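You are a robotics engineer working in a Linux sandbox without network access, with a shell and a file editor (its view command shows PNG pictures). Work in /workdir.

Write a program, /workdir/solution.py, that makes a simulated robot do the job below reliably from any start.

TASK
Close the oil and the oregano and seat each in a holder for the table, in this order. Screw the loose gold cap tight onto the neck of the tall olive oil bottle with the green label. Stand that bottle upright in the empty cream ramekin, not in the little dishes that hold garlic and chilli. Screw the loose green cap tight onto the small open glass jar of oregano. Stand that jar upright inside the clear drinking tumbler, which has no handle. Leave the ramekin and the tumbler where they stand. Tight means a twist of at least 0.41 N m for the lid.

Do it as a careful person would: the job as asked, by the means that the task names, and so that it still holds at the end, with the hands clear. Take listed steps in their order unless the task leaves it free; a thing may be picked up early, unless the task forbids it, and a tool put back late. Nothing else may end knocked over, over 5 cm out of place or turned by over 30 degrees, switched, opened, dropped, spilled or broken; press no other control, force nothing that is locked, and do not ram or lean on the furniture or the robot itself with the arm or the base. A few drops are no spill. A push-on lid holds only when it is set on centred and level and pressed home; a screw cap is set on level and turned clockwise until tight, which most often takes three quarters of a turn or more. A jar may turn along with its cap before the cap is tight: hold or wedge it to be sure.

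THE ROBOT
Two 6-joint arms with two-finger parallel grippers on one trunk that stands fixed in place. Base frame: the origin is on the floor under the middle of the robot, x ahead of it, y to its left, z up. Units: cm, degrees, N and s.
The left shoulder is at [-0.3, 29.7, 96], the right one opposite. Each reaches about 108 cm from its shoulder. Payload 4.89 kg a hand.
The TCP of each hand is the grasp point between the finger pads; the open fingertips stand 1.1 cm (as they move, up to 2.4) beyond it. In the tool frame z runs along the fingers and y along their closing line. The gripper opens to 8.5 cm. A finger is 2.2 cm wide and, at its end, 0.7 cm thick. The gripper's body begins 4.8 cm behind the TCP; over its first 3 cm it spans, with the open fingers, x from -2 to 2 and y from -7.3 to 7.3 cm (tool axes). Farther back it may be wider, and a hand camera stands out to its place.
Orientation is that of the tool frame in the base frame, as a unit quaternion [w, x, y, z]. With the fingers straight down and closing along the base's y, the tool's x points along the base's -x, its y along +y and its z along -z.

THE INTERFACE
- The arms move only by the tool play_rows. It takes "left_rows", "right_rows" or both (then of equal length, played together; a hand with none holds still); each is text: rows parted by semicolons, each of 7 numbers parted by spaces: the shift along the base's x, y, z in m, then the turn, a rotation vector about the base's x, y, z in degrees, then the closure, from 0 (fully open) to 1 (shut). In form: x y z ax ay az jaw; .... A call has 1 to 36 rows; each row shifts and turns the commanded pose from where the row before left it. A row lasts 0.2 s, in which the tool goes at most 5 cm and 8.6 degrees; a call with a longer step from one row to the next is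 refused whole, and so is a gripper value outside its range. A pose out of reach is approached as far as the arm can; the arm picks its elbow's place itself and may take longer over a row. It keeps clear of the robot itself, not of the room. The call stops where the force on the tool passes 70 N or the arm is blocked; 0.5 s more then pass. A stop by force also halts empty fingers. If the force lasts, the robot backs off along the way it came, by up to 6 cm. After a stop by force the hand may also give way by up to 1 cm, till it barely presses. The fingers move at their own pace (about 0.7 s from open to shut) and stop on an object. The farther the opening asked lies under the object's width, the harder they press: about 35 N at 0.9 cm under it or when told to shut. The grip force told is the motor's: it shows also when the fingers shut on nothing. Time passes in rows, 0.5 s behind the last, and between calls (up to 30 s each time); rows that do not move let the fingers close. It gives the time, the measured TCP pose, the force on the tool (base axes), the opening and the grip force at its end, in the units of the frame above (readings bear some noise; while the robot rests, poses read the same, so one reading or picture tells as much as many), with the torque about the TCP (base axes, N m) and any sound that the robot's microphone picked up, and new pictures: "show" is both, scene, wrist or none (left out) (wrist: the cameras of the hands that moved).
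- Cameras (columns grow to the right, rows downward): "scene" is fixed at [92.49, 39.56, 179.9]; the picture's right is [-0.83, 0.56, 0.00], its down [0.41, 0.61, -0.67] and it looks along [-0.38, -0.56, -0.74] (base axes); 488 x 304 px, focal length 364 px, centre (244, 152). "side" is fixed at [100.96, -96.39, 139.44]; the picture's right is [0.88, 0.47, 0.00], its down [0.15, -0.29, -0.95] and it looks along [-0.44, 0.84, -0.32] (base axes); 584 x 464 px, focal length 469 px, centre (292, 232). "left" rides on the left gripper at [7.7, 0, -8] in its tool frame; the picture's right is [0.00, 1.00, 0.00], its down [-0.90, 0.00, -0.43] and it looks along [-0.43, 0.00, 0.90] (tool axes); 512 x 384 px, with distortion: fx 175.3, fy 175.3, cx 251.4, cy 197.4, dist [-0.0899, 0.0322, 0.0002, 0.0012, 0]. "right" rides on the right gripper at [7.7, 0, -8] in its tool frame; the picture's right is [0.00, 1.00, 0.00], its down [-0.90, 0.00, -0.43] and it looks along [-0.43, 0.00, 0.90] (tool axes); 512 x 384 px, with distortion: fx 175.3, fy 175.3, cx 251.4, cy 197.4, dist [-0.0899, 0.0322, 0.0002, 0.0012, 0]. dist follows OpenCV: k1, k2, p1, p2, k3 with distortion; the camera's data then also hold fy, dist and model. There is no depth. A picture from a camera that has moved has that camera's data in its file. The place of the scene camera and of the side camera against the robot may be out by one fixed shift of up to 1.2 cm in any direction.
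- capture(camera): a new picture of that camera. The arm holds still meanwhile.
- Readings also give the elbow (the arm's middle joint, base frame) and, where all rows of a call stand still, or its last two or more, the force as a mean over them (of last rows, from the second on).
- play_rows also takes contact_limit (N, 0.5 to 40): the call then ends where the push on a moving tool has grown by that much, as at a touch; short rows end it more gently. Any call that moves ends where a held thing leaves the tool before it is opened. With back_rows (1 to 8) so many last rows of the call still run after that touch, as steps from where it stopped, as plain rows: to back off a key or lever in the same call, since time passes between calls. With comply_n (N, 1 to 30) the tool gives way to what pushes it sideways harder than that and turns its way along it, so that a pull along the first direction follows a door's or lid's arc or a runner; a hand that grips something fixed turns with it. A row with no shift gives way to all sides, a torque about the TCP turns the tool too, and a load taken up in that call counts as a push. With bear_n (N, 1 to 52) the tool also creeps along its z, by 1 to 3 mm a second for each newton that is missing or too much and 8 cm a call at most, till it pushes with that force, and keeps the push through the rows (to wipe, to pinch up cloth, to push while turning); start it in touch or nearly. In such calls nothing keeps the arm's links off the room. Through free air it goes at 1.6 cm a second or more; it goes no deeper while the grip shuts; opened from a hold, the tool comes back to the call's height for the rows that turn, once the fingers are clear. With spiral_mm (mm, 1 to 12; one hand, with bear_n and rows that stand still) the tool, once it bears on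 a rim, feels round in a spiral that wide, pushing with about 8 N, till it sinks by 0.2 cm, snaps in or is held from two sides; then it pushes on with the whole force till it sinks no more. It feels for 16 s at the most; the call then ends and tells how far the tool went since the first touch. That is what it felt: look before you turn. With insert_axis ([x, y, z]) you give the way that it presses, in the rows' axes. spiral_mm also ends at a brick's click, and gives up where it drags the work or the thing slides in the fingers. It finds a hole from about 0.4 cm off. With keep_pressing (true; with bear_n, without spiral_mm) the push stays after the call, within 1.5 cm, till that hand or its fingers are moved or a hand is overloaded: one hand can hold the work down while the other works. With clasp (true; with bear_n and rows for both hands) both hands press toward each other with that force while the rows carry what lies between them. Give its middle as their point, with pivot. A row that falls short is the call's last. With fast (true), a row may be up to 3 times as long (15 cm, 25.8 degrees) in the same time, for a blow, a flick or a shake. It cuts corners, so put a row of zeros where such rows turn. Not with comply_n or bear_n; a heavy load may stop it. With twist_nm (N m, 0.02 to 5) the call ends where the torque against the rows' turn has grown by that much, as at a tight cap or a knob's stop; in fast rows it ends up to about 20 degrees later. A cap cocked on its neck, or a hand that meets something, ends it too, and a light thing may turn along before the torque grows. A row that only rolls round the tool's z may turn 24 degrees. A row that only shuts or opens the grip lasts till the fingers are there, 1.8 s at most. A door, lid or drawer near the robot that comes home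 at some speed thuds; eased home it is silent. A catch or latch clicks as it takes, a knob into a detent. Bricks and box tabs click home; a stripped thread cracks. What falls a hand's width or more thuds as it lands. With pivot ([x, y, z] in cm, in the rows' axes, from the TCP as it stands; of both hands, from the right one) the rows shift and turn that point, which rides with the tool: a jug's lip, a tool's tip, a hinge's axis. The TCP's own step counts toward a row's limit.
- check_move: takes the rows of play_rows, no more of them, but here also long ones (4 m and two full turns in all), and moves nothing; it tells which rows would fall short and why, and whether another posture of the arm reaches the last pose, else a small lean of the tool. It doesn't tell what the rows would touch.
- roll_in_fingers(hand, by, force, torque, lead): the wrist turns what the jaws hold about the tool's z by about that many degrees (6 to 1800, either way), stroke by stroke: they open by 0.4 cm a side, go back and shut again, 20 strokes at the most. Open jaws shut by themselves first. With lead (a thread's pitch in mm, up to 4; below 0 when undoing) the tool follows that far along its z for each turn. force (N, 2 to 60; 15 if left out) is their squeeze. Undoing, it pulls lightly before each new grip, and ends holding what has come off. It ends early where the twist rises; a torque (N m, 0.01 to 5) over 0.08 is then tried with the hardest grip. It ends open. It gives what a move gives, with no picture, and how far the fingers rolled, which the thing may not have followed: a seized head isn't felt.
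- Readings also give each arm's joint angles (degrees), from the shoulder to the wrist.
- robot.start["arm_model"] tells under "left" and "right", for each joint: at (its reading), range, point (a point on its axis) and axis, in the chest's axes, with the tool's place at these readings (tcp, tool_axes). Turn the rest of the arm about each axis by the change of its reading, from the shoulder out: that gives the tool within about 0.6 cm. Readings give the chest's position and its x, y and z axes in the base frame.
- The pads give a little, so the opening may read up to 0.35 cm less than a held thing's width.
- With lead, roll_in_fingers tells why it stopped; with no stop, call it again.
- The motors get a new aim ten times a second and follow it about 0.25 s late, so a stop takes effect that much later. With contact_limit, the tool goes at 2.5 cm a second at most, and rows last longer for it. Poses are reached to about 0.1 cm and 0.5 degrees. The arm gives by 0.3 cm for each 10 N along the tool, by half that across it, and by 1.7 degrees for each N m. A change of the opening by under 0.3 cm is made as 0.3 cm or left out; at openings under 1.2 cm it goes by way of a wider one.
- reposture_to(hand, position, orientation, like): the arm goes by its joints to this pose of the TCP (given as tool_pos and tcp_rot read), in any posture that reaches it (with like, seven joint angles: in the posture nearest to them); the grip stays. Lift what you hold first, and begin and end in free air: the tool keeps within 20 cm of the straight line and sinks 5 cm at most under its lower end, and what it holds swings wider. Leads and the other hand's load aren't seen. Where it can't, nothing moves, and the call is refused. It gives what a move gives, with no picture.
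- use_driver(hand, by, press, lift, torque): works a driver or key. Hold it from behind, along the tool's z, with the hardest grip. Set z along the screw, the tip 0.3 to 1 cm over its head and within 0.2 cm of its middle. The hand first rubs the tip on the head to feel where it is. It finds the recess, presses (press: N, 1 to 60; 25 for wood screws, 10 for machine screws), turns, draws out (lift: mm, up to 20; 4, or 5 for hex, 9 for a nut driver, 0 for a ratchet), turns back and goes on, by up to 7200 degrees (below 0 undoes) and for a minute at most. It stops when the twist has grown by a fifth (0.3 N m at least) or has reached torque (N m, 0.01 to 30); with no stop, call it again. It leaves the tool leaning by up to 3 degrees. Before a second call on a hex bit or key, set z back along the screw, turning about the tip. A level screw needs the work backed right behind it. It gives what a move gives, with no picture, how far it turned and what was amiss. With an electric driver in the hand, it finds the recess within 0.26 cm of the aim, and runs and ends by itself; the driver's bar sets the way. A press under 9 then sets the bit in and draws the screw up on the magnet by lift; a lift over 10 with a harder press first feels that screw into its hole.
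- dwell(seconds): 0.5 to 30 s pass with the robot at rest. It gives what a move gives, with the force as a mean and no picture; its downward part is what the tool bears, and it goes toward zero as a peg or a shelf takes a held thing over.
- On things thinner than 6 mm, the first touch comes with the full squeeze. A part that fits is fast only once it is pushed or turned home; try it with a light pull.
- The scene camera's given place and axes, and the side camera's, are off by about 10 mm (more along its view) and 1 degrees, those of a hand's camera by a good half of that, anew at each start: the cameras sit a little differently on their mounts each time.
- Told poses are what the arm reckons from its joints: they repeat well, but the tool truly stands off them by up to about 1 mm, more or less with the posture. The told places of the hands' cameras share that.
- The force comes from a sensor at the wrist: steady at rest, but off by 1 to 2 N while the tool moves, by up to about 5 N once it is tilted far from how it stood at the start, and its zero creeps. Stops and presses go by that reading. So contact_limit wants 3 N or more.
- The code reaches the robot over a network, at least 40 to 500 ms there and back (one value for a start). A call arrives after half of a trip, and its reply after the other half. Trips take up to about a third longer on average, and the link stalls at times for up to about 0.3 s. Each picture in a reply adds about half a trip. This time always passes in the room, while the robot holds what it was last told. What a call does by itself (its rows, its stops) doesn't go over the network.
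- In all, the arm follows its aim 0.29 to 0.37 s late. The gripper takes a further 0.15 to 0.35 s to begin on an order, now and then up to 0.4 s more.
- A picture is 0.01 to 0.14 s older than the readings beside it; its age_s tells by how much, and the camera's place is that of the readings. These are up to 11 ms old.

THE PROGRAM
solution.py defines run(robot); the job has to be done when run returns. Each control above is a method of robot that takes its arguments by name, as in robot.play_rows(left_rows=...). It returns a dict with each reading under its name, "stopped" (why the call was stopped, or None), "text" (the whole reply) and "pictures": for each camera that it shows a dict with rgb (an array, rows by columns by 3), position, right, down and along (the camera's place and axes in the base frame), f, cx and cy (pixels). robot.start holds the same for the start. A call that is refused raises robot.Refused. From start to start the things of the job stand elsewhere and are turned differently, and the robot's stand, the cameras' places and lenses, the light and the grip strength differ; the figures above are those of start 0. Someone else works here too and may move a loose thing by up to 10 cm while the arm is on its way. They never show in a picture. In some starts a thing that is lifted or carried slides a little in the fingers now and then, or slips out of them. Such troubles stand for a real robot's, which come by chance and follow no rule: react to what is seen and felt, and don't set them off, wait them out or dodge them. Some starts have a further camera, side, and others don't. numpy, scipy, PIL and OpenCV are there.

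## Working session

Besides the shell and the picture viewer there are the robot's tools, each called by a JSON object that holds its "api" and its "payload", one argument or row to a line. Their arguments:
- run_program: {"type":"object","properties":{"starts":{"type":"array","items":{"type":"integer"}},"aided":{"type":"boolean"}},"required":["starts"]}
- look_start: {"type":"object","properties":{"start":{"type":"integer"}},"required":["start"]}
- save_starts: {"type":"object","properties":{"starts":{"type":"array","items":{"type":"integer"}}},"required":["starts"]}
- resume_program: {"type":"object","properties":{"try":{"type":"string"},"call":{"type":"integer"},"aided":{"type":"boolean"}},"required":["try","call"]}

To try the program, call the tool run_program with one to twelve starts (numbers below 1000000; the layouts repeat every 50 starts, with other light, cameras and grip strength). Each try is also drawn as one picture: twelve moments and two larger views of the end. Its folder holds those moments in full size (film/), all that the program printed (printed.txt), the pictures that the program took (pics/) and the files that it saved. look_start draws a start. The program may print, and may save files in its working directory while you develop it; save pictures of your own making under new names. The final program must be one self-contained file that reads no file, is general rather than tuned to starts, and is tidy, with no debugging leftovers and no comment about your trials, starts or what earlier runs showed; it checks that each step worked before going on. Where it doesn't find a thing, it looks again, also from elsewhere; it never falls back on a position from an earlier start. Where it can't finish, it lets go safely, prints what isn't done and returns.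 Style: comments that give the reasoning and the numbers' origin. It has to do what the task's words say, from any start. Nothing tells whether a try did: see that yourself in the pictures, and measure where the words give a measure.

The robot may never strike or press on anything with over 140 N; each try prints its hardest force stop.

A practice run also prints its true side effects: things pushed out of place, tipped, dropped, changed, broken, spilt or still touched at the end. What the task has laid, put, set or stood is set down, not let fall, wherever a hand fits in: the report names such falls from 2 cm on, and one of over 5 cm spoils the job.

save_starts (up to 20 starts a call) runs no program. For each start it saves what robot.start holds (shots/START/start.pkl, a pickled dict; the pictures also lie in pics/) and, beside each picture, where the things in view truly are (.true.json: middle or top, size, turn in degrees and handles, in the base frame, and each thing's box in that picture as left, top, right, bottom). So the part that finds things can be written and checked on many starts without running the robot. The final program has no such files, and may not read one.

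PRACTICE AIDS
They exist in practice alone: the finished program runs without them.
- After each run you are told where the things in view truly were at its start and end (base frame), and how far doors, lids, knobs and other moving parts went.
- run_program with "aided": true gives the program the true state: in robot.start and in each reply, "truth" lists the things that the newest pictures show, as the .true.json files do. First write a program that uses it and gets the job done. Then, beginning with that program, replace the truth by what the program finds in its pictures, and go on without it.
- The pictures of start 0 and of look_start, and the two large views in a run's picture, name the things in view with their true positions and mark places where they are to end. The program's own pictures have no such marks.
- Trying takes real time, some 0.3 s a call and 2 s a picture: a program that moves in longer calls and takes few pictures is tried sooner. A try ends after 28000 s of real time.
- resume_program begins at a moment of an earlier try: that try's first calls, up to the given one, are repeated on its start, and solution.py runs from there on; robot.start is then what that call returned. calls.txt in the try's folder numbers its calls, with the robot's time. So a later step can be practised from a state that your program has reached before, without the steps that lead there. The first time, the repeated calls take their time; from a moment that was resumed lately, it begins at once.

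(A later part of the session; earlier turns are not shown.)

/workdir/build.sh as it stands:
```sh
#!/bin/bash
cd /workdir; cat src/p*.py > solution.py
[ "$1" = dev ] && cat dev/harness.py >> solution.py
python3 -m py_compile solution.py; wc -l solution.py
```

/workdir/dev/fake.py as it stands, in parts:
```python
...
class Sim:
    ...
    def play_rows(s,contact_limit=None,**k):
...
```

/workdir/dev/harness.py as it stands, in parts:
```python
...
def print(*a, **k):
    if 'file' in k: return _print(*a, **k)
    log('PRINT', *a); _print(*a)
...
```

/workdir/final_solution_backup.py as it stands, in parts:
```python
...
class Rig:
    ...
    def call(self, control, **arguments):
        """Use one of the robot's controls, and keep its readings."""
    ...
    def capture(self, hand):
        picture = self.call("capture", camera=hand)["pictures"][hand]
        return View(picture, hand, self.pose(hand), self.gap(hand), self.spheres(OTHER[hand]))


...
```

{"api": "resume_program", "payload": {
  "try": "041_start42",
  "call": 172,
  "aided": true
}}

```text
start 42: the program ran to its end; ended at 527 s after 10 calls; force stops 0; side effects: spice jar is still touched; picture: runs/054_start42/film.png
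truly, at the start (base frame, cm): olive oil bottle middle [77.4, 9.3, 105.8], turned 51.0 degrees; ramekin middle [80.5, 23.4, 93.7], turned 37.0 degrees; spice jar middle [77.1, -4.5, 96.4], turned -144.0 degrees; tumbler middle [69.3, -20.9, 96.0], turned -48.0 degrees
truly, at the end (base frame, cm): olive oil bottle middle [80.3, 23.5, 106.6], turned 86.0 degrees; ramekin middle [80.3, 23.5, 93.7], turned 37.0 degrees; spice jar middle [76.9, -4.5, 96.4], turned -161.0 degrees; tumbler middle [69.3, -20.9, 96.0], turned -48.0 degrees; lid middle [76.9, -4.5, 100.9], turned -151.0 degrees; chopping board middle [99.7, 6.0, 92.0], turned -87.0 degrees; chilli dish middle [93.5, -28.0, 93.7], turned -90.0 degrees; garlic bulb middle [104.5, 5.0, 95.2], turned -90.0 degrees; top drawer middle [90.2, -22.9, 78.5], slid to 0.0 (shut 0.0, open 57.5); lemon middle [101.0, 16.0, 95.4], turned -60.0 degrees; fettuccine nest middle [105.3, -17.5, 93.7], turned 10.0 degrees; lid middle [80.3, 23.5, 120.3], turned 17.0 degrees; blue plate middle [110.0, -17.5, 92.2], turned -90.0 degrees; fettuccine nest middle [112.3, -13.5, 93.7], turned -40.0 degrees; fettuccine nest middle [112.3, -21.6, 93.7], turned -90.0 degrees; garlic dish middle [94.5, -40.0, 93.7], turned -90.0 degrees
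truly, parts that move: top drawer slides from 0 (shut) to 575 (open) mm: 0 at the start, 0 to 0 on the way, 0 at the end; back left burner knob turns from 0 (shut) to 165 (open) degrees: 0 at the start, 0 to 0 on the way, 0 at the end; second drawer slides from 0 (shut) to 575 (open) mm: 0 at the start, 0 to 0 on the way, 0 at the end
PROBE rolled 285.0 stop 'the twist at the wrist rose to the torque asked for' | loaded to 0.45 N m in 1.8 deg | cap on vessel 10.0 -> 10.0 deg
```

{"api": "resume_program", "payload": {
  "try": "041_start43",
  "call": 87,
  "aided": true
}}

```text
start 43: the program ran to its end; ended at 304 s after 11 calls; force stops 0; side effects: oil bottle is still touched; picture: runs/055_start43/film.png
truly, at the start (base frame, cm): olive oil bottle middle [88.5, 4.7, 105.8], turned -96.0 degrees; ramekin middle [75.6, 31.6, 93.7], turned -172.0 degrees; spice jar middle [77.6, -1.0, 96.4], turned 1.0 degrees; tumbler middle [81.6, -38.5, 96.0], turned 68.0 degrees
truly, at the end (base frame, cm): olive oil bottle middle [73.8, -20.8, 105.8], turned -125.0 degrees; ramekin middle [75.6, 31.6, 93.7], turned -172.0 degrees; spice jar middle [77.6, -1.0, 96.4], turned 1.0 degrees; tumbler middle [81.6, -38.5, 96.0], turned 68.0 degrees; lid middle [73.8, -20.8, 119.6], turned 47.0 degrees; lid middle [75.0, -10.0, 92.3], turned -90.0 degrees; chilli dish middle [98.5, -28.0, 93.7], turned -90.0 degrees; garlic dish middle [99.5, -40.0, 93.7], turned -90.0 degrees; top drawer middle [95.2, -22.9, 78.5], slid to 0.0 (shut 0.0, open 57.5); fettuccine nest middle [110.3, -17.5, 93.7], turned 10.0 degrees; salt shaker middle [112.0, -32.5, 95.8], turned -90.0 degrees; blue plate middle [115.0, -17.5, 92.2], turned -90.0 degrees
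truly, parts that move: back left burner knob turns from 0 (shut) to 165 (open) degrees: 0 at the start, 0 to 0 on the way, 0 at the end; top drawer slides from 0 (shut) to 575 (open) mm: 0 at the start, 0 to 0 on the way, 0 at the end; second drawer slides from 0 (shut) to 575 (open) mm: 0 at the start, 0 to 0 on the way, 0 at the end
PROBE rolled 275.0 stop 'the twist at the wrist rose to the torque asked for' | loaded to 0.47 N m in 2.4 deg | cap on vessel 173.0 -> 172.0 deg
```

{"api": "resume_program", "payload": {
  "try": "041_start43",
  "call": 173,
  "aided": true
}}

```text
start 43: the program ran to its end; ended at 552 s after 11 calls; force stops 0; side effects: spice jar is still touched; picture: runs/056_start43/film.png
truly, at the start (base frame, cm): olive oil bottle middle [88.5, 4.7, 105.8], turned -96.0 degrees; ramekin middle [75.6, 31.6, 93.7], turned -172.0 degrees; spice jar middle [77.6, -1.0, 96.4], turned 1.0 degrees; tumbler middle [81.6, -38.5, 96.0], turned 68.0 degrees
truly, at the end (base frame, cm): olive oil bottle middle [75.5, 31.7, 106.6], turned -87.0 degrees; ramekin middle [75.6, 31.6, 93.7], turned -172.0 degrees; spice jar middle [77.4, -1.0, 96.4], turned -36.0 degrees; tumbler middle [81.6, -38.5, 96.0], turned 68.0 degrees; lid middle [77.4, -1.0, 100.9], turned 23.0 degrees; chopping board middle [104.7, 6.0, 92.0], turned -87.0 degrees; garlic bulb middle [109.5, 5.0, 95.2], turned -90.0 degrees; lemon middle [106.0, 16.0, 95.4], turned -60.0 degrees; top drawer middle [95.2, -22.9, 78.5], slid to 0.0 (shut 0.0, open 57.5); chilli dish middle [98.5, -28.0, 93.7], turned -90.0 degrees; fettuccine nest middle [110.3, -17.5, 93.7], turned 10.0 degrees; lid middle [75.5, 31.7, 120.3], turned 85.0 degrees; blue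 plate middle [115.0, -17.5, 92.2], turned -90.0 degrees; fettuccine nest middle [117.3, -13.5, 93.7], turned -40.0 degrees; second drawer middle [95.2, -22.9, 63.9], slid to 0.0 (shut 0.0, open 57.5)
truly, parts that move: top drawer slides from 0 (shut) to 575 (open) mm: 0 at the start, 0 to 0 on the way, 0 at the end; second drawer slides from 0 (shut) to 575 (open) mm: 0 at the start, 0 to 0 on the way, 0 at the end
PROBE rolled 284.0 stop 'the twist at the wrist rose to the torque asked for' | loaded to 0.59 N m in 2.4 deg | cap on vessel 60.0 -> 59.0 deg
```

{"api": "resume_program", "payload": {
  "try": "041_start44",
  "call": 87,
  "aided": true
}}

```text
start 44: the program ran to its end; ended at 254 s after 12 calls; force stops 0; side effects: oil bottle is still touched; picture: runs/057_start44/film.png
truly, at the start (base frame, cm): olive oil bottle middle [73.2, 18.8, 105.8], turned 132.0 degrees; ramekin middle [66.9, 32.0, 93.7], turned 4.0 degrees; spice jar middle [82.3, -19.3, 96.4], turned 152.0 degrees; tumbler middle [70.5, -30.2, 96.0], turned 50.0 degrees
truly, at the end (base frame, cm): olive oil bottle middle [66.4, -2.5, 105.8], turned 159.0 degrees; ramekin middle [66.9, 32.0, 93.7], turned 4.0 degrees; spice jar middle [82.3, -19.3, 96.4], turned 152.0 degrees; tumbler middle [70.5, -30.2, 96.0], turned 50.0 degrees; lid middle [66.4, -2.5, 119.6], turned 122.0 degrees; lid middle [65.0, -10.0, 92.3], turned -90.0 degrees; chopping board middle [94.7, 6.0, 92.0], turned -87.0 degrees; garlic bulb middle [99.5, 5.0, 95.2], turned -90.0 degrees; chilli dish middle [88.5, -28.0, 93.7], turned -90.0 degrees; lemon middle [96.0, 16.0, 95.4], turned -60.0 degrees; fettuccine nest middle [100.3, -17.5, 93.7], turned 10.0 degrees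; top drawer middle [85.2, -22.9, 78.5], slid to 0.0 (shut 0.0, open 57.5); blue plate middle [105.0, -17.5, 92.2], turned -90.0 degrees; fettuccine nest middle [107.3, -13.5, 93.7], turned -40.0 degrees
truly, parts that move: back left burner knob turns from 0 (shut) to 165 (open) degrees: 0 at the start, 0 to 0 on the way, 0 at the end; top drawer slides from 0 (shut) to 575 (open) mm: 0 at the start, 0 to 0 on the way, 0 at the end; second drawer slides from 0 (shut) to 575 (open) mm: 0 at the start, 0 to 0 on the way, 0 at the end
PROBE rolled 274.0 stop 'the twist at the wrist rose to the torque asked for' | loaded to 0.56 N m in 3.0 deg | cap on vessel 323.0 -> 323.0 deg
```

{"api": "resume_program", "payload": {
  "try": "041_start44",
  "call": 171,
  "aided": true
}}

```text
start 44: the program ran to its end; ended at 479 s after 23 calls; force stops 0; side effects: spice jar is still touched; picture: runs/058_start44/film.png
truly, at the start (base frame, cm): olive oil bottle middle [73.2, 18.8, 105.8], turned 132.0 degrees; ramekin middle [66.9, 32.0, 93.7], turned 4.0 degrees; spice jar middle [82.3, -19.3, 96.4], turned 152.0 degrees; tumbler middle [70.5, -30.2, 96.0], turned 50.0 degrees
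truly, at the end (base frame, cm): olive oil bottle middle [62.2, 32.8, 106.7], turned 178.0 degrees; ramekin middle [65.2, 32.9, 93.7], turned 3.0 degrees; spice jar middle [82.2, -19.3, 96.4], turned 154.0 degrees; tumbler middle [70.5, -30.2, 96.0], turned 50.0 degrees; chilli dish middle [88.5, -28.0, 93.7], turned -90.0 degrees; fettuccine nest middle [100.3, -17.5, 93.7], turned 10.0 degrees; lid middle [63.5, -16.4, 92.3], turned -77.0 degrees; top drawer middle [85.2, -22.9, 78.5], slid to 0.0 (shut 0.0, open 57.5); garlic dish middle [89.5, -40.0, 93.7], turned -90.0 degrees; salt shaker middle [102.0, -32.5, 95.8], turned -90.0 degrees; blue plate middle [105.0, -17.5, 92.2], turned -90.0 degrees; fettuccine nest middle [107.3, -21.6, 93.7], turned -90.0 degrees; fettuccine nest middle [107.3, -13.5, 93.7], turned -40.0 degrees; garlic bulb middle [99.5, 5.0, 95.2], turned -90.0 degrees; chopping board middle [94.7, 6.0, 92.0], turned -87.0 degrees; garlic bulb middle [97.5, -47.5, 94.0], turned -10.0 degrees
truly, parts that move: top drawer slides from 0 (shut) to 575 (open) mm: 0 at the start, 0 to 0 on the way, 0 at the end
PROBE rolled 0.0 stop 'the jaws are shut, and hold nothing' | loaded to 0.02 N m in 9.6 deg | cap on vessel 129.0 -> 129.0 deg
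```

{"api": "resume_program", "payload": {
  "try": "041_start45",
  "call": 87,
  "aided": true
}}

```text
start 45: the program ran to its end; ended at 292 s after 13 calls; force stops 0; side effects: oil bottle is still touched; picture: runs/059_start45/film.png
truly, at the start (base frame, cm): olive oil bottle middle [87.0, 18.9, 105.8], turned -105.0 degrees; ramekin middle [71.1, 11.4, 93.7], turned -38.0 degrees; spice jar middle [84.0, -12.6, 96.4], turned -89.0 degrees; tumbler middle [76.8, -30.2, 96.0], turned 154.0 degrees
truly, at the end (base frame, cm): olive oil bottle middle [72.0, -22.0, 105.8], turned -126.0 degrees; ramekin middle [71.1, 11.4, 93.7], turned -38.0 degrees; spice jar middle [84.0, -12.6, 96.4], turned -89.0 degrees; tumbler middle [76.8, -30.2, 96.0], turned 154.0 degrees; lid middle [72.0, -22.0, 119.6], turned 81.0 degrees; lid middle [75.0, -15.0, 92.3], turned -90.0 degrees; chilli dish middle [98.5, -33.0, 93.7], turned -90.0 degrees; top drawer middle [95.2, -27.9, 78.5], slid to 0.0 (shut 0.0, open 57.5); garlic dish middle [99.5, -45.0, 93.7], turned -90.0 degrees; fettuccine nest middle [110.3, -22.5, 93.7], turned 10.0 degrees; chopping board middle [104.7, 1.0, 92.0], turned -87.0 degrees; salt shaker middle [112.0, -37.5, 95.8], turned -90.0 degrees
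truly, parts that move: top drawer slides from 0 (shut) to 575 (open) mm: 0 at the start, 0 to 0 on the way, 0 at the end; second drawer slides from 0 (shut) to 575 (open) mm: 0 at the start, 0 to 0 on the way, 0 at the end
PROBE rolled 266.0 stop 'the twist at the wrist rose to the torque asked for' | loaded to 0.53 N m in 3.6 deg | cap on vessel 207.0 -> 207.0 deg
```

{"api": "resume_program", "payload": {
  "try": "041_start45",
  "call": 177,
  "aided": true
}}

```text
start 45: the program ran to its end; ended at 523 s after 10 calls; force stops 0; side effects: spice jar is still touched; picture: runs/060_start45/film.png
truly, at the start (base frame, cm): olive oil bottle middle [87.0, 18.9, 105.8], turned -105.0 degrees; ramekin middle [71.1, 11.4, 93.7], turned -38.0 degrees; spice jar middle [84.0, -12.6, 96.4], turned -89.0 degrees; tumbler middle [76.8, -30.2, 96.0], turned 154.0 degrees
truly, at the end (base frame, cm): olive oil bottle middle [71.2, 11.3, 106.6], turned -108.0 degrees; ramekin middle [71.1, 11.4, 93.7], turned -38.0 degrees; spice jar middle [83.9, -12.7, 96.4], turned -111.0 degrees; tumbler middle [76.8, -30.2, 96.0], turned 154.0 degrees; lid middle [83.9, -12.7, 100.9], turned -96.0 degrees; chilli dish middle [98.5, -33.0, 93.7], turned -90.0 degrees; top drawer middle [95.2, -27.9, 78.5], slid to 0.0 (shut 0.0, open 57.5); chopping board middle [104.7, 1.0, 92.0], turned -87.0 degrees; fettuccine nest middle [110.3, -22.5, 93.7], turned 10.0 degrees; garlic bulb middle [109.5, 0.0, 95.2], turned -90.0 degrees; lemon middle [106.0, 11.0, 95.4], turned -60.0 degrees; lid middle [71.1, 11.3, 120.4], turned 99.0 degrees; blue plate middle [115.0, -22.5, 92.2], turned -90.0 degrees; fettuccine nest middle [117.3, -18.4, 93.7], turned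 -40.0 degrees; garlic dish middle [99.5, -45.0, 93.7], turned -90.0 degrees; fettuccine nest middle [117.3, -26.6, 93.7], turned -90.0 degrees
truly, parts that move: top drawer slides from 0 (shut) to 575 (open) mm: 0 at the start, 0 to 0 on the way, 0 at the end; second drawer slides from 0 (shut) to 575 (open) mm: 0 at the start, 0 to 0 on the way, 0 at the end
PROBE rolled 282.0 stop 'the twist at the wrist rose to the torque asked for' | loaded to 0.49 N m in 1.8 deg | cap on vessel 15.0 -> 15.0 deg
```

{"api": "resume_program", "payload": {
  "try": "041_start46",
  "call": 87,
  "aided": true
}}

```text
start 46: the program ran to its end; ended at 270 s after 12 calls; force stops 0; side effects: oil bottle is still touched; picture: runs/061_start46/film.png
truly, at the start (base frame, cm): olive oil bottle middle [83.1, 3.8, 105.8], turned 54.0 degrees; ramekin middle [82.3, 43.0, 93.7], turned -67.0 degrees; spice jar middle [78.7, -8.2, 96.4], turned -141.0 degrees; tumbler middle [83.1, -38.9, 96.0], turned -117.0 degrees
truly, at the end (base frame, cm): olive oil bottle middle [71.4, -16.0, 105.8], turned 63.0 degrees; ramekin middle [82.3, 43.0, 93.7], turned -67.0 degrees; spice jar middle [78.7, -8.2, 96.4], turned -141.0 degrees; tumbler middle [83.1, -38.9, 96.0], turned -117.0 degrees; lid middle [71.4, -16.0, 119.5], turned 1.0 degrees; lid middle [70.0, -5.0, 92.3], turned -90.0 degrees; chilli dish middle [93.5, -23.0, 93.7], turned -90.0 degrees; garlic dish middle [94.5, -35.0, 93.7], turned -90.0 degrees; top drawer middle [90.2, -17.9, 78.5], slid to 0.0 (shut 0.0, open 57.5); fettuccine nest middle [105.3, -12.5, 93.7], turned 10.0 degrees; salt shaker middle [107.0, -27.5, 95.8], turned -90.0 degrees; blue plate middle [110.0, -12.5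, 92.2], turned -90.0 degrees; garlic bulb middle [102.5, -42.5, 94.0], turned -10.0 degrees; fettuccine nest middle [112.3, -16.6, 93.7], turned -90.0 degrees; fettuccine nest middle [112.3, -8.5, 93.7], turned -40.0 degrees; chopping board middle [99.7, 11.0, 92.0], turned -87.0 degrees
truly, parts that move: back left burner knob turns from 0 (shut) to 165 (open) degrees: 0 at the start, 0 to 0 on the way, 0 at the end; top drawer slides from 0 (shut) to 575 (open) mm: 0 at the start, 0 to 0 on the way, 0 at the end; second drawer slides from 0 (shut) to 575 (open) mm: 0 at the start, 0 to 0 on the way, 0 at the end
PROBE rolled 276.0 stop 'the twist at the wrist rose to the torque asked for' | loaded to 0.62 N m in 3.0 deg | cap on vessel 297.0 -> 298.0 deg
```

{"api": "resume_program", "payload": {
  "try": "041_start46",
  "call": 178,
  "aided": true
}}

```text
start 46: the program ran to its end; ended at 504 s after 11 calls; force stops 0; side effects: spice jar is still touched; picture: runs/062_start46/film.png
truly, at the start (base frame, cm): olive oil bottle middle [83.1, 3.8, 105.8], turned 54.0 degrees; ramekin middle [82.3, 43.0, 93.7], turned -67.0 degrees; spice jar middle [78.7, -8.2, 96.4], turned -141.0 degrees; tumbler middle [83.1, -38.9, 96.0], turned -117.0 degrees
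truly, at the end (base frame, cm): olive oil bottle middle [82.2, 43.0, 106.6], turned 98.0 degrees; ramekin middle [82.3, 43.0, 93.7], turned -67.0 degrees; spice jar middle [78.7, -8.2, 96.4], turned -161.0 degrees; tumbler middle [83.1, -38.9, 96.0], turned -117.0 degrees; lid middle [78.7, -8.2, 100.9], turned 85.0 degrees; chilli dish middle [93.5, -23.0, 93.7], turned -90.0 degrees; top drawer middle [90.2, -17.9, 78.5], slid to 0.0 (shut 0.0, open 57.5); fettuccine nest middle [105.3, -12.5, 93.7], turned 10.0 degrees; chopping board middle [99.7, 11.0, 92.0], turned -87.0 degrees; garlic dish middle [94.5, -35.0, 93.7], turned -90.0 degrees; garlic bulb middle [104.5, 10.0, 95.2], turned -90.0 degrees; blue plate middle [110.0, -12.5, 92.2], turned -90.0 degrees; fettuccine nest middle [112.3, -8.5, 93.7], turned -40.0 degrees; salt shaker middle [107.0, -27.5, 95.8], turned -90.0 degrees; fettuccine nest middle [112.3, -16.6, 93.7], turned -90.0 degrees; lemon middle [101.0, 21.0, 95.4], turned -60.0 degrees
truly, parts that move: top drawer slides from 0 (shut) to 575 (open) mm: 0 at the start, 0 to 0 on the way, 0 at the end; second drawer slides from 0 (shut) to 575 (open) mm: 0 at the start, 0 to 0 on the way, 0 at the end; back left burner knob turns from 0 (shut) to 165 (open) degrees: 0 at the start, 0 to 0 on the way, 0 at the end
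PROBE rolled 295.0 stop 'the twist at the wrist rose to the torque asked for' | loaded to 0.63 N m in 2.4 deg | cap on vessel 246.0 -> 246.0 deg
```

{"api": "resume_program", "payload": {
  "try": "041_start48",
  "call": 78,
  "aided": true
}}

```text
start 48: the program ran to its end; ended at 232 s after 13 calls; force stops 0; side effects: oil bottle is still touched; picture: runs/063_start48/film.png
truly, at the start (base frame, cm): olive oil bottle middle [81.1, -8.4, 105.8], turned 53.0 degrees; ramekin middle [73.1, 23.2, 93.7], turned 31.0 degrees; spice jar middle [65.5, -2.9, 96.4], turned 167.0 degrees; tumbler middle [79.7, -33.9, 96.0], turned -29.0 degrees
truly, at the end (base frame, cm): olive oil bottle middle [74.2, -18.9, 105.8], turned 62.0 degrees; ramekin middle [73.1, 23.2, 93.7], turned 31.0 degrees; spice jar middle [65.5, -2.9, 96.4], turned 167.0 degrees; tumbler middle [79.7, -33.9, 96.0], turned -29.0 degrees; lid middle [74.2, -19.0, 119.6], turned 48.0 degrees; lid middle [70.0, -10.0, 92.3], turned -90.0 degrees; chilli dish middle [93.5, -28.0, 93.7], turned -90.0 degrees; garlic dish middle [94.5, -40.0, 93.7], turned -90.0 degrees; top drawer middle [90.2, -22.9, 78.5], slid to 0.0 (shut 0.0, open 57.5); fettuccine nest middle [105.3, -17.5, 93.7], turned 10.0 degrees; salt shaker middle [107.0, -32.5, 95.8], turned -90.0 degrees; blue plate middle [110.0, -17.5, 92.2], turned -90.0 degrees; fettuccine nest middle [112.3, -21.6, 93.7], turned -90.0 degrees; garlic bulb middle [104.5, 5.0, 95.2], turned -90.0 degrees; fettuccine nest middle [112.3, -13.5, 93.7], turned -40.0 degrees; chopping board middle [99.7, 6.0, 92.0], turned -87.0 degrees
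truly, parts that move: back left burner knob turns from 0 (shut) to 165 (open) degrees: 0 at the start, 0 to 0 on the way, 0 at the end; top drawer slides from 0 (shut) to 575 (open) mm: 0 at the start, 0 to 0 on the way, 0 at the end; second drawer slides from 0 (shut) to 575 (open) mm: 0 at the start, 0 to 0 on the way, 0 at the end
PROBE rolled 299.0 stop 'the twist at the wrist rose to the torque asked for' | loaded to 0.53 N m in 3.6 deg | cap on vessel 346.0 -> 346.0 deg
```

{"api": "resume_program", "payload": {
  "try": "041_start48",
  "call": 163,
  "aided": true
}}

```text
start 48: the program ran to its end; ended at 440 s after 11 calls; force stops 0; side effects: spice jar is still touched; picture: runs/064_start48/film.png
truly, at the start (base frame, cm): olive oil bottle middle [81.1, -8.4, 105.8], turned 53.0 degrees; ramekin middle [73.1, 23.2, 93.7], turned 31.0 degrees; spice jar middle [65.5, -2.9, 96.4], turned 167.0 degrees; tumbler middle [79.7, -33.9, 96.0], turned -29.0 degrees
truly, at the end (base frame, cm): olive oil bottle middle [73.1, 23.1, 106.6], turned 81.0 degrees; ramekin middle [73.1, 23.1, 93.7], turned 31.0 degrees; spice jar middle [65.4, -2.9, 96.4], turned 136.0 degrees; tumbler middle [79.7, -33.9, 96.0], turned -29.0 degrees; lid middle [65.4, -2.9, 100.9], turned 0.0 degrees; lid middle [73.1, 23.1, 120.3], turned 68.0 degrees; chopping board middle [99.7, 6.0, 92.0], turned -87.0 degrees; top drawer middle [90.2, -22.9, 78.5], slid to 0.0 (shut 0.0, open 57.5); chilli dish middle [93.5, -28.0, 93.7], turned -90.0 degrees; garlic bulb middle [104.5, 5.0, 95.2], turned -90.0 degrees; lemon middle [101.0, 16.0, 95.4], turned -60.0 degrees; fettuccine nest middle [105.3, -17.5, 93.7], turned 10.0 degrees
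truly, parts that move: top drawer slides from 0 (shut) to 575 (open) mm: 0 at the start, 0 to 0 on the way, 0 at the end
PROBE rolled 307.0 stop 'the twist at the wrist rose to the torque asked for' | loaded to 0.60 N m in 2.4 deg | cap on vessel 224.0 -> 224.0 deg
```

{"api": "resume_program", "payload": {
  "try": "041_start49",
  "call": 83,
  "aided": true
}}

```text
start 49: the program ran to its end; ended at 244 s after 12 calls; force stops 0; side effects: oil bottle is still touched; picture: runs/065_start49/film.png
truly, at the start (base frame, cm): olive oil bottle middle [60.1, 19.6, 105.8], turned -28.0 degrees; ramekin middle [69.3, 37.7, 93.7], turned -168.0 degrees; spice jar middle [69.7, 4.6, 96.4], turned -46.0 degrees; tumbler middle [68.9, -19.6, 96.0], turned -47.0 degrees
truly, at the end (base frame, cm): olive oil bottle middle [65.0, -2.3, 105.8], turned -21.0 degrees; ramekin middle [69.3, 37.7, 93.7], turned -168.0 degrees; spice jar middle [69.7, 4.6, 96.4], turned -46.0 degrees; tumbler middle [68.9, -19.6, 96.0], turned -47.0 degrees; lid middle [65.0, -2.3, 119.6], turned 137.0 degrees; lid middle [65.0, -10.0, 92.3], turned -90.0 degrees; chopping board middle [94.7, 6.0, 92.0], turned -87.0 degrees; chilli dish middle [88.5, -28.0, 93.7], turned -90.0 degrees; garlic bulb middle [99.5, 5.0, 95.2], turned -90.0 degrees; lemon middle [96.0, 16.0, 95.4], turned -60.0 degrees; fettuccine nest middle [100.3, -17.5, 93.7], turned 10.0 degrees
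truly, parts that move: back left burner knob turns from 0 (shut) to 165 (open) degrees: 0 at the start, 0 to 0 on the way, 0 at the end; top drawer slides from 0 (shut) to 575 (open) mm: 0 at the start, 0 to 0 on the way, 0 at the end; second drawer slides from 0 (shut) to 575 (open) mm: 0 at the start, 0 to 0 on the way, 0 at the end
PROBE rolled 262.0 stop 'the twist at the wrist rose to the torque asked for' | loaded to 0.48 N m in 3.0 deg | cap on vessel 158.0 -> 158.0 deg
```

{"api": "resume_program", "payload": {
  "try": "041_start49",
  "call": 188,
  "aided": true
}}

```text
start 49: the program ran to its end; ended at 520 s after 23 calls; force stops 0; side effects: spice jar is still touched; picture: runs/066_start49/film.png
truly, at the start (base frame, cm): olive oil bottle middle [60.1, 19.6, 105.8], turned -28.0 degrees; ramekin middle [69.3, 37.7, 93.7], turned -168.0 degrees; spice jar middle [69.7, 4.6, 96.4], turned -46.0 degrees; tumbler middle [68.9, -19.6, 96.0], turned -47.0 degrees
truly, at the end (base frame, cm): olive oil bottle middle [68.9, 37.9, 106.6], turned 9.0 degrees; ramekin middle [68.9, 38.0, 93.7], turned -168.0 degrees; spice jar middle [69.7, 4.5, 96.4], turned -45.0 degrees; tumbler middle [68.9, -19.6, 96.0], turned -47.0 degrees; lid middle [76.0, 7.4, 92.3], turned 79.0 degrees; chopping board middle [94.7, 6.0, 92.0], turned -87.0 degrees; lemon middle [96.0, 16.0, 95.4], turned -60.0 degrees; garlic bulb middle [99.5, 5.0, 95.2], turned -90.0 degrees; lid middle [68.9, 37.9, 120.3], turned 167.0 degrees; chilli dish middle [88.5, -28.0, 93.7], turned -90.0 degrees; fettuccine nest middle [100.3, -17.5, 93.7], turned 10.0 degrees; fettuccine nest middle [107.3, -13.5, 93.7], turned -40.0 degrees; blue plate middle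 [105.0, -17.5, 92.2], turned -90.0 degrees; trivet middle [93.5, 40.0, 92.3], turned -90.0 degrees
truly, parts that move: second drawer slides from 0 (shut) to 575 (open) mm: 0 at the start, 0 to 0 on the way, 0 at the end
PROBE rolled 720.0 stop 'None' | loaded to 0.18 N m in 9.6 deg | cap on vessel 152.0 -> 124.0 deg
```

```bash
cd /workdir && ./build.sh && python3 - <<'EOF'
import cv2, numpy as np
def end(p): 
    im=cv2.imread(p); return im[600:1000,:640]
rows=[np.hstack([end(f'runs/041_start{s}/film.png'),end(f'runs/{r}_start{s}/film.png')]) for s,r in((44,'058'),(49,'066'))]
cv2.imwrite('v/cmp.png',np.vstack(rows))
EOF
for p in "44 058" "49 066"; do set -- $p; echo "== $1: first call whose clock differs by over 0.3 s"; paste runs/041_start$1/calls.txt runs/$2_start$1/calls.txt | awk '{d=$2-$6; if(d<0)d=-d; if(d>0.3 && n<2){print; n++}}'; head -2 runs/$2_start$1/calls.txt; done
```

```text
1834 solution.py
== 44: first call whose clock differs by over 0.3 s
119 312.6 s play_rows	119 310.8 s play_rows
120 314.3 s play_rows	120 312.6 s play_rows
1 2.2 s play_rows
2 2.4 s capture
== 49: first call whose clock differs by over 0.3 s
135 337.7 s play_rows	135 335.5 s play_rows
136 339.2 s play_rows	136 337.1 s play_rows
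1 2.1 s play_rows
2 2.3 s capture
```

View /workdir/v/cmp.png

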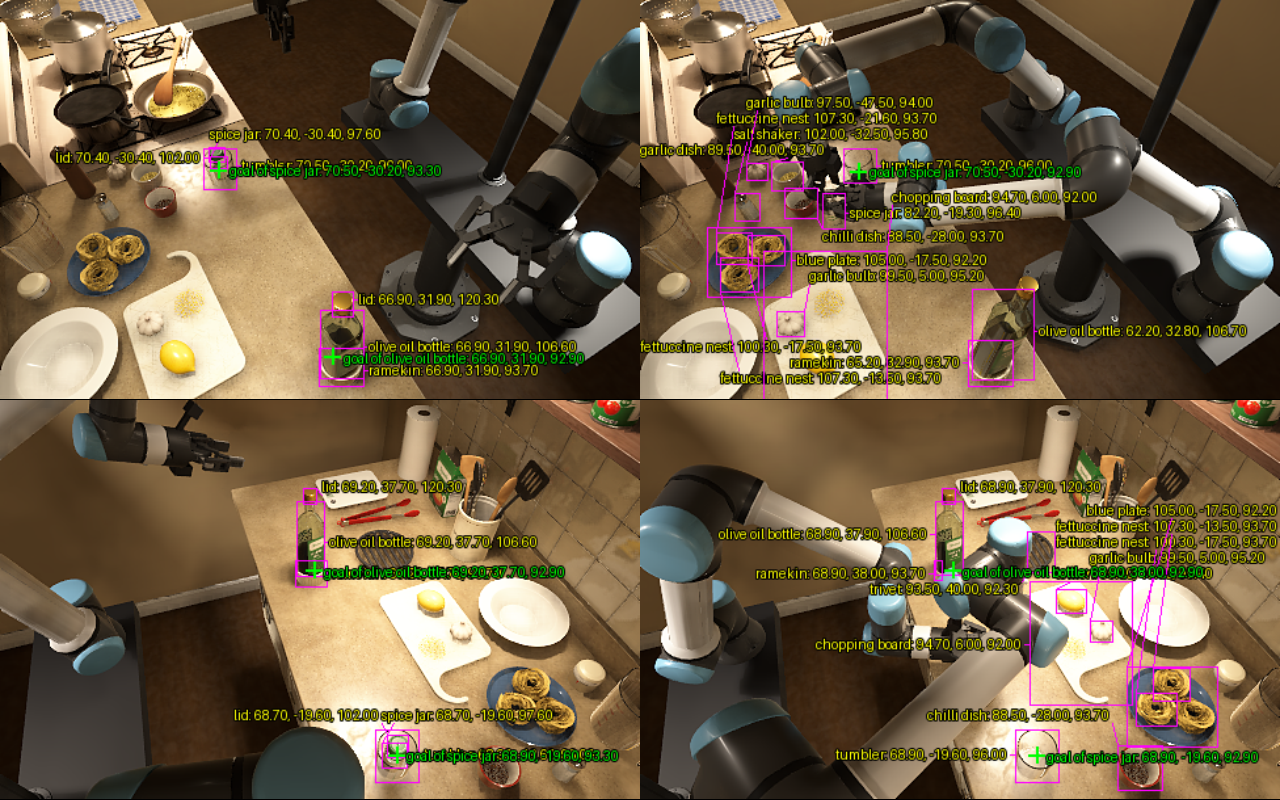

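```bash
cd /workdir && ./build.sh && cat >> solution.py <<'EOF'


_roll = Job.roll
def _probed(self, cap, by):
    stopped = _roll(self, cap, by)
    if stopped and cap.name == "green cap":
        robot, rig = self.rig.robot, self.rig
        s = dict(rig.state); tool = np.array(s["right_tool_pos"])
        def rel():
            t = robot.capture(camera="right").get("truth", []) + robot.capture(camera="left").get("truth", [])
            pos = lambda o: np.array(next(v for k, v in o.items() if k in ("middle", "pos", "position", "at", "centre", "top") or "middle" in k))
            ang = lambda o: next(v for k, v in o.items() if "turn" in k or "yaw" in k)
            near = lambda names: min((o for o in t if o["name"] in names), key=lambda o: np.linalg.norm(pos(o)[:2] - tool[:2]))
            return (ang(near(["lid"])) - ang(near(["spice jar"]))) % 360
        before = rel()
        rows = lambda az, jaw, n=3: ";".join([f"0 0 0 0 0 {az} {jaw}"] + [f"0 0 0 0 0 0 {jaw}"] * n)
        robot.play_rows(right_rows=rows(0, 1, 6))
        peak, n = 0, 0
        while peak < 0.45 and n < 16:
            n += 1
            peak = abs(robot.play_rows(right_rows=rows(-0.6, 1))["right_wrist_torque"][2] - s["right_wrist_torque"][2])
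        robot.play_rows(right_rows=rows(0.6 * n, 1))
        rig.call("play_rows", right_rows=rows(0, 0.3, 5))
        print(f"PROBE rolled {s.get('fingers rolled')} | loaded to {peak:.2f} N m | cap on vessel {before:.1f} -> {rel():.1f} deg")
    return stopped
Job.roll = _probed
EOF
python3 -c "print('real tries, cap on jar: 44 ->',(60-130)%360,' 49 ->',(162+65)%360)"
```

```text
1834 solution.py
real tries, cap on jar: 44 -> 290  49 -> 227
```

{"api": "run_program", "payload": {
  "starts": [44,49],
  "aided": true
}}

```text
start 44: the program ran to its end; ended at 1764 s after 696 calls; force stops 0; side effects: none; picture: runs/067_start44/film.png
truly, at the start (base frame, cm): olive oil bottle middle [73.2, 18.8, 105.8], turned 132.0 degrees; ramekin middle [66.9, 32.0, 93.7], turned 4.0 degrees; spice jar middle [82.3, -19.3, 96.4], turned 152.0 degrees; tumbler middle [70.5, -30.2, 96.0], turned 50.0 degrees
truly, at the end (base frame, cm): olive oil bottle middle [66.6, 31.9, 106.6], turned 174.0 degrees; ramekin middle [66.7, 31.8, 93.7], turned 4.0 degrees; spice jar middle [70.3, -30.1, 97.6], turned 122.0 degrees; tumbler middle [70.5, -30.2, 96.0], turned 50.0 degrees; lid middle [66.6, 31.8, 120.3], turned 135.0 degrees; lid middle [70.3, -30.1, 102.0], turned 11.0 degrees
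truly, parts that move: kitchen scale tare button slides from 0 (shut) to 2 (open) mm: -0 at the start, -0 to -0 on the way, -0 at the end; back left burner knob turns from 0 (shut) to 165 (open) degrees: 0 at the start, 0 to 0 on the way, 0 at the end; top drawer slides from 0 (shut) to 575 (open) mm: 0 at the start, 0 to 0 on the way, 0 at the end; second drawer slides from 0 (shut) to 575 (open) mm: 0 at the start, 0 to 0 on the way, 0 at the end
Trouble in screwing the green cap onto the jar: the green cap has fallen off.
Trouble in screwing the green cap onto the jar: the green cap stopped on the rim of the jar.
Trouble in screwing the green cap onto the jar: the green cap stopped on the rim of the jar.
Trouble in screwing the green cap onto the jar: the green cap stopped on the rim of the jar.
PROBE rolled 298.0 | loaded to 0.63 N m | cap on vessel 249.0 -> 249.0 deg
Both are closed and stand in their holders.

start 49: the program ran to its end; ended at 537 s after 214 calls; force stops 0; side effects: none; picture: runs/067_start49/film.png
truly, at the start (base frame, cm): olive oil bottle middle [60.1, 19.6, 105.8], turned -28.0 degrees; ramekin middle [69.3, 37.7, 93.7], turned -168.0 degrees; spice jar middle [69.7, 4.6, 96.4], turned -46.0 degrees; tumbler middle [68.9, -19.6, 96.0], turned -47.0 degrees
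truly, at the end (base frame, cm): olive oil bottle middle [69.1, 37.8, 106.6], turned 6.0 degrees; ramekin middle [69.2, 37.7, 93.7], turned -168.0 degrees; spice jar middle [68.7, -19.6, 97.6], turned -67.0 degrees; tumbler middle [68.9, -19.6, 96.0], turned -47.0 degrees; lid middle [69.1, 37.8, 120.3], turned 152.0 degrees; lid middle [68.7, -19.6, 102.0], turned 165.0 degrees
truly, parts that move: kitchen scale tare button slides from 0 (shut) to 2 (open) mm: -0 at the start, -0 to -0 on the way, -0 at the end; back left burner knob turns from 0 (shut) to 165 (open) degrees: 0 at the start, 0 to 0 on the way, 0 at the end; top drawer slides from 0 (shut) to 575 (open) mm: 0 at the start, 0 to 0 on the way, 0 at the end; second drawer slides from 0 (shut) to 575 (open) mm: 0 at the start, 0 to 0 on the way, 0 at the end
PROBE rolled 295.0 | loaded to 0.50 N m | cap on vessel 232.0 -> 232.0 deg
Both are closed and stand in their holders.
```

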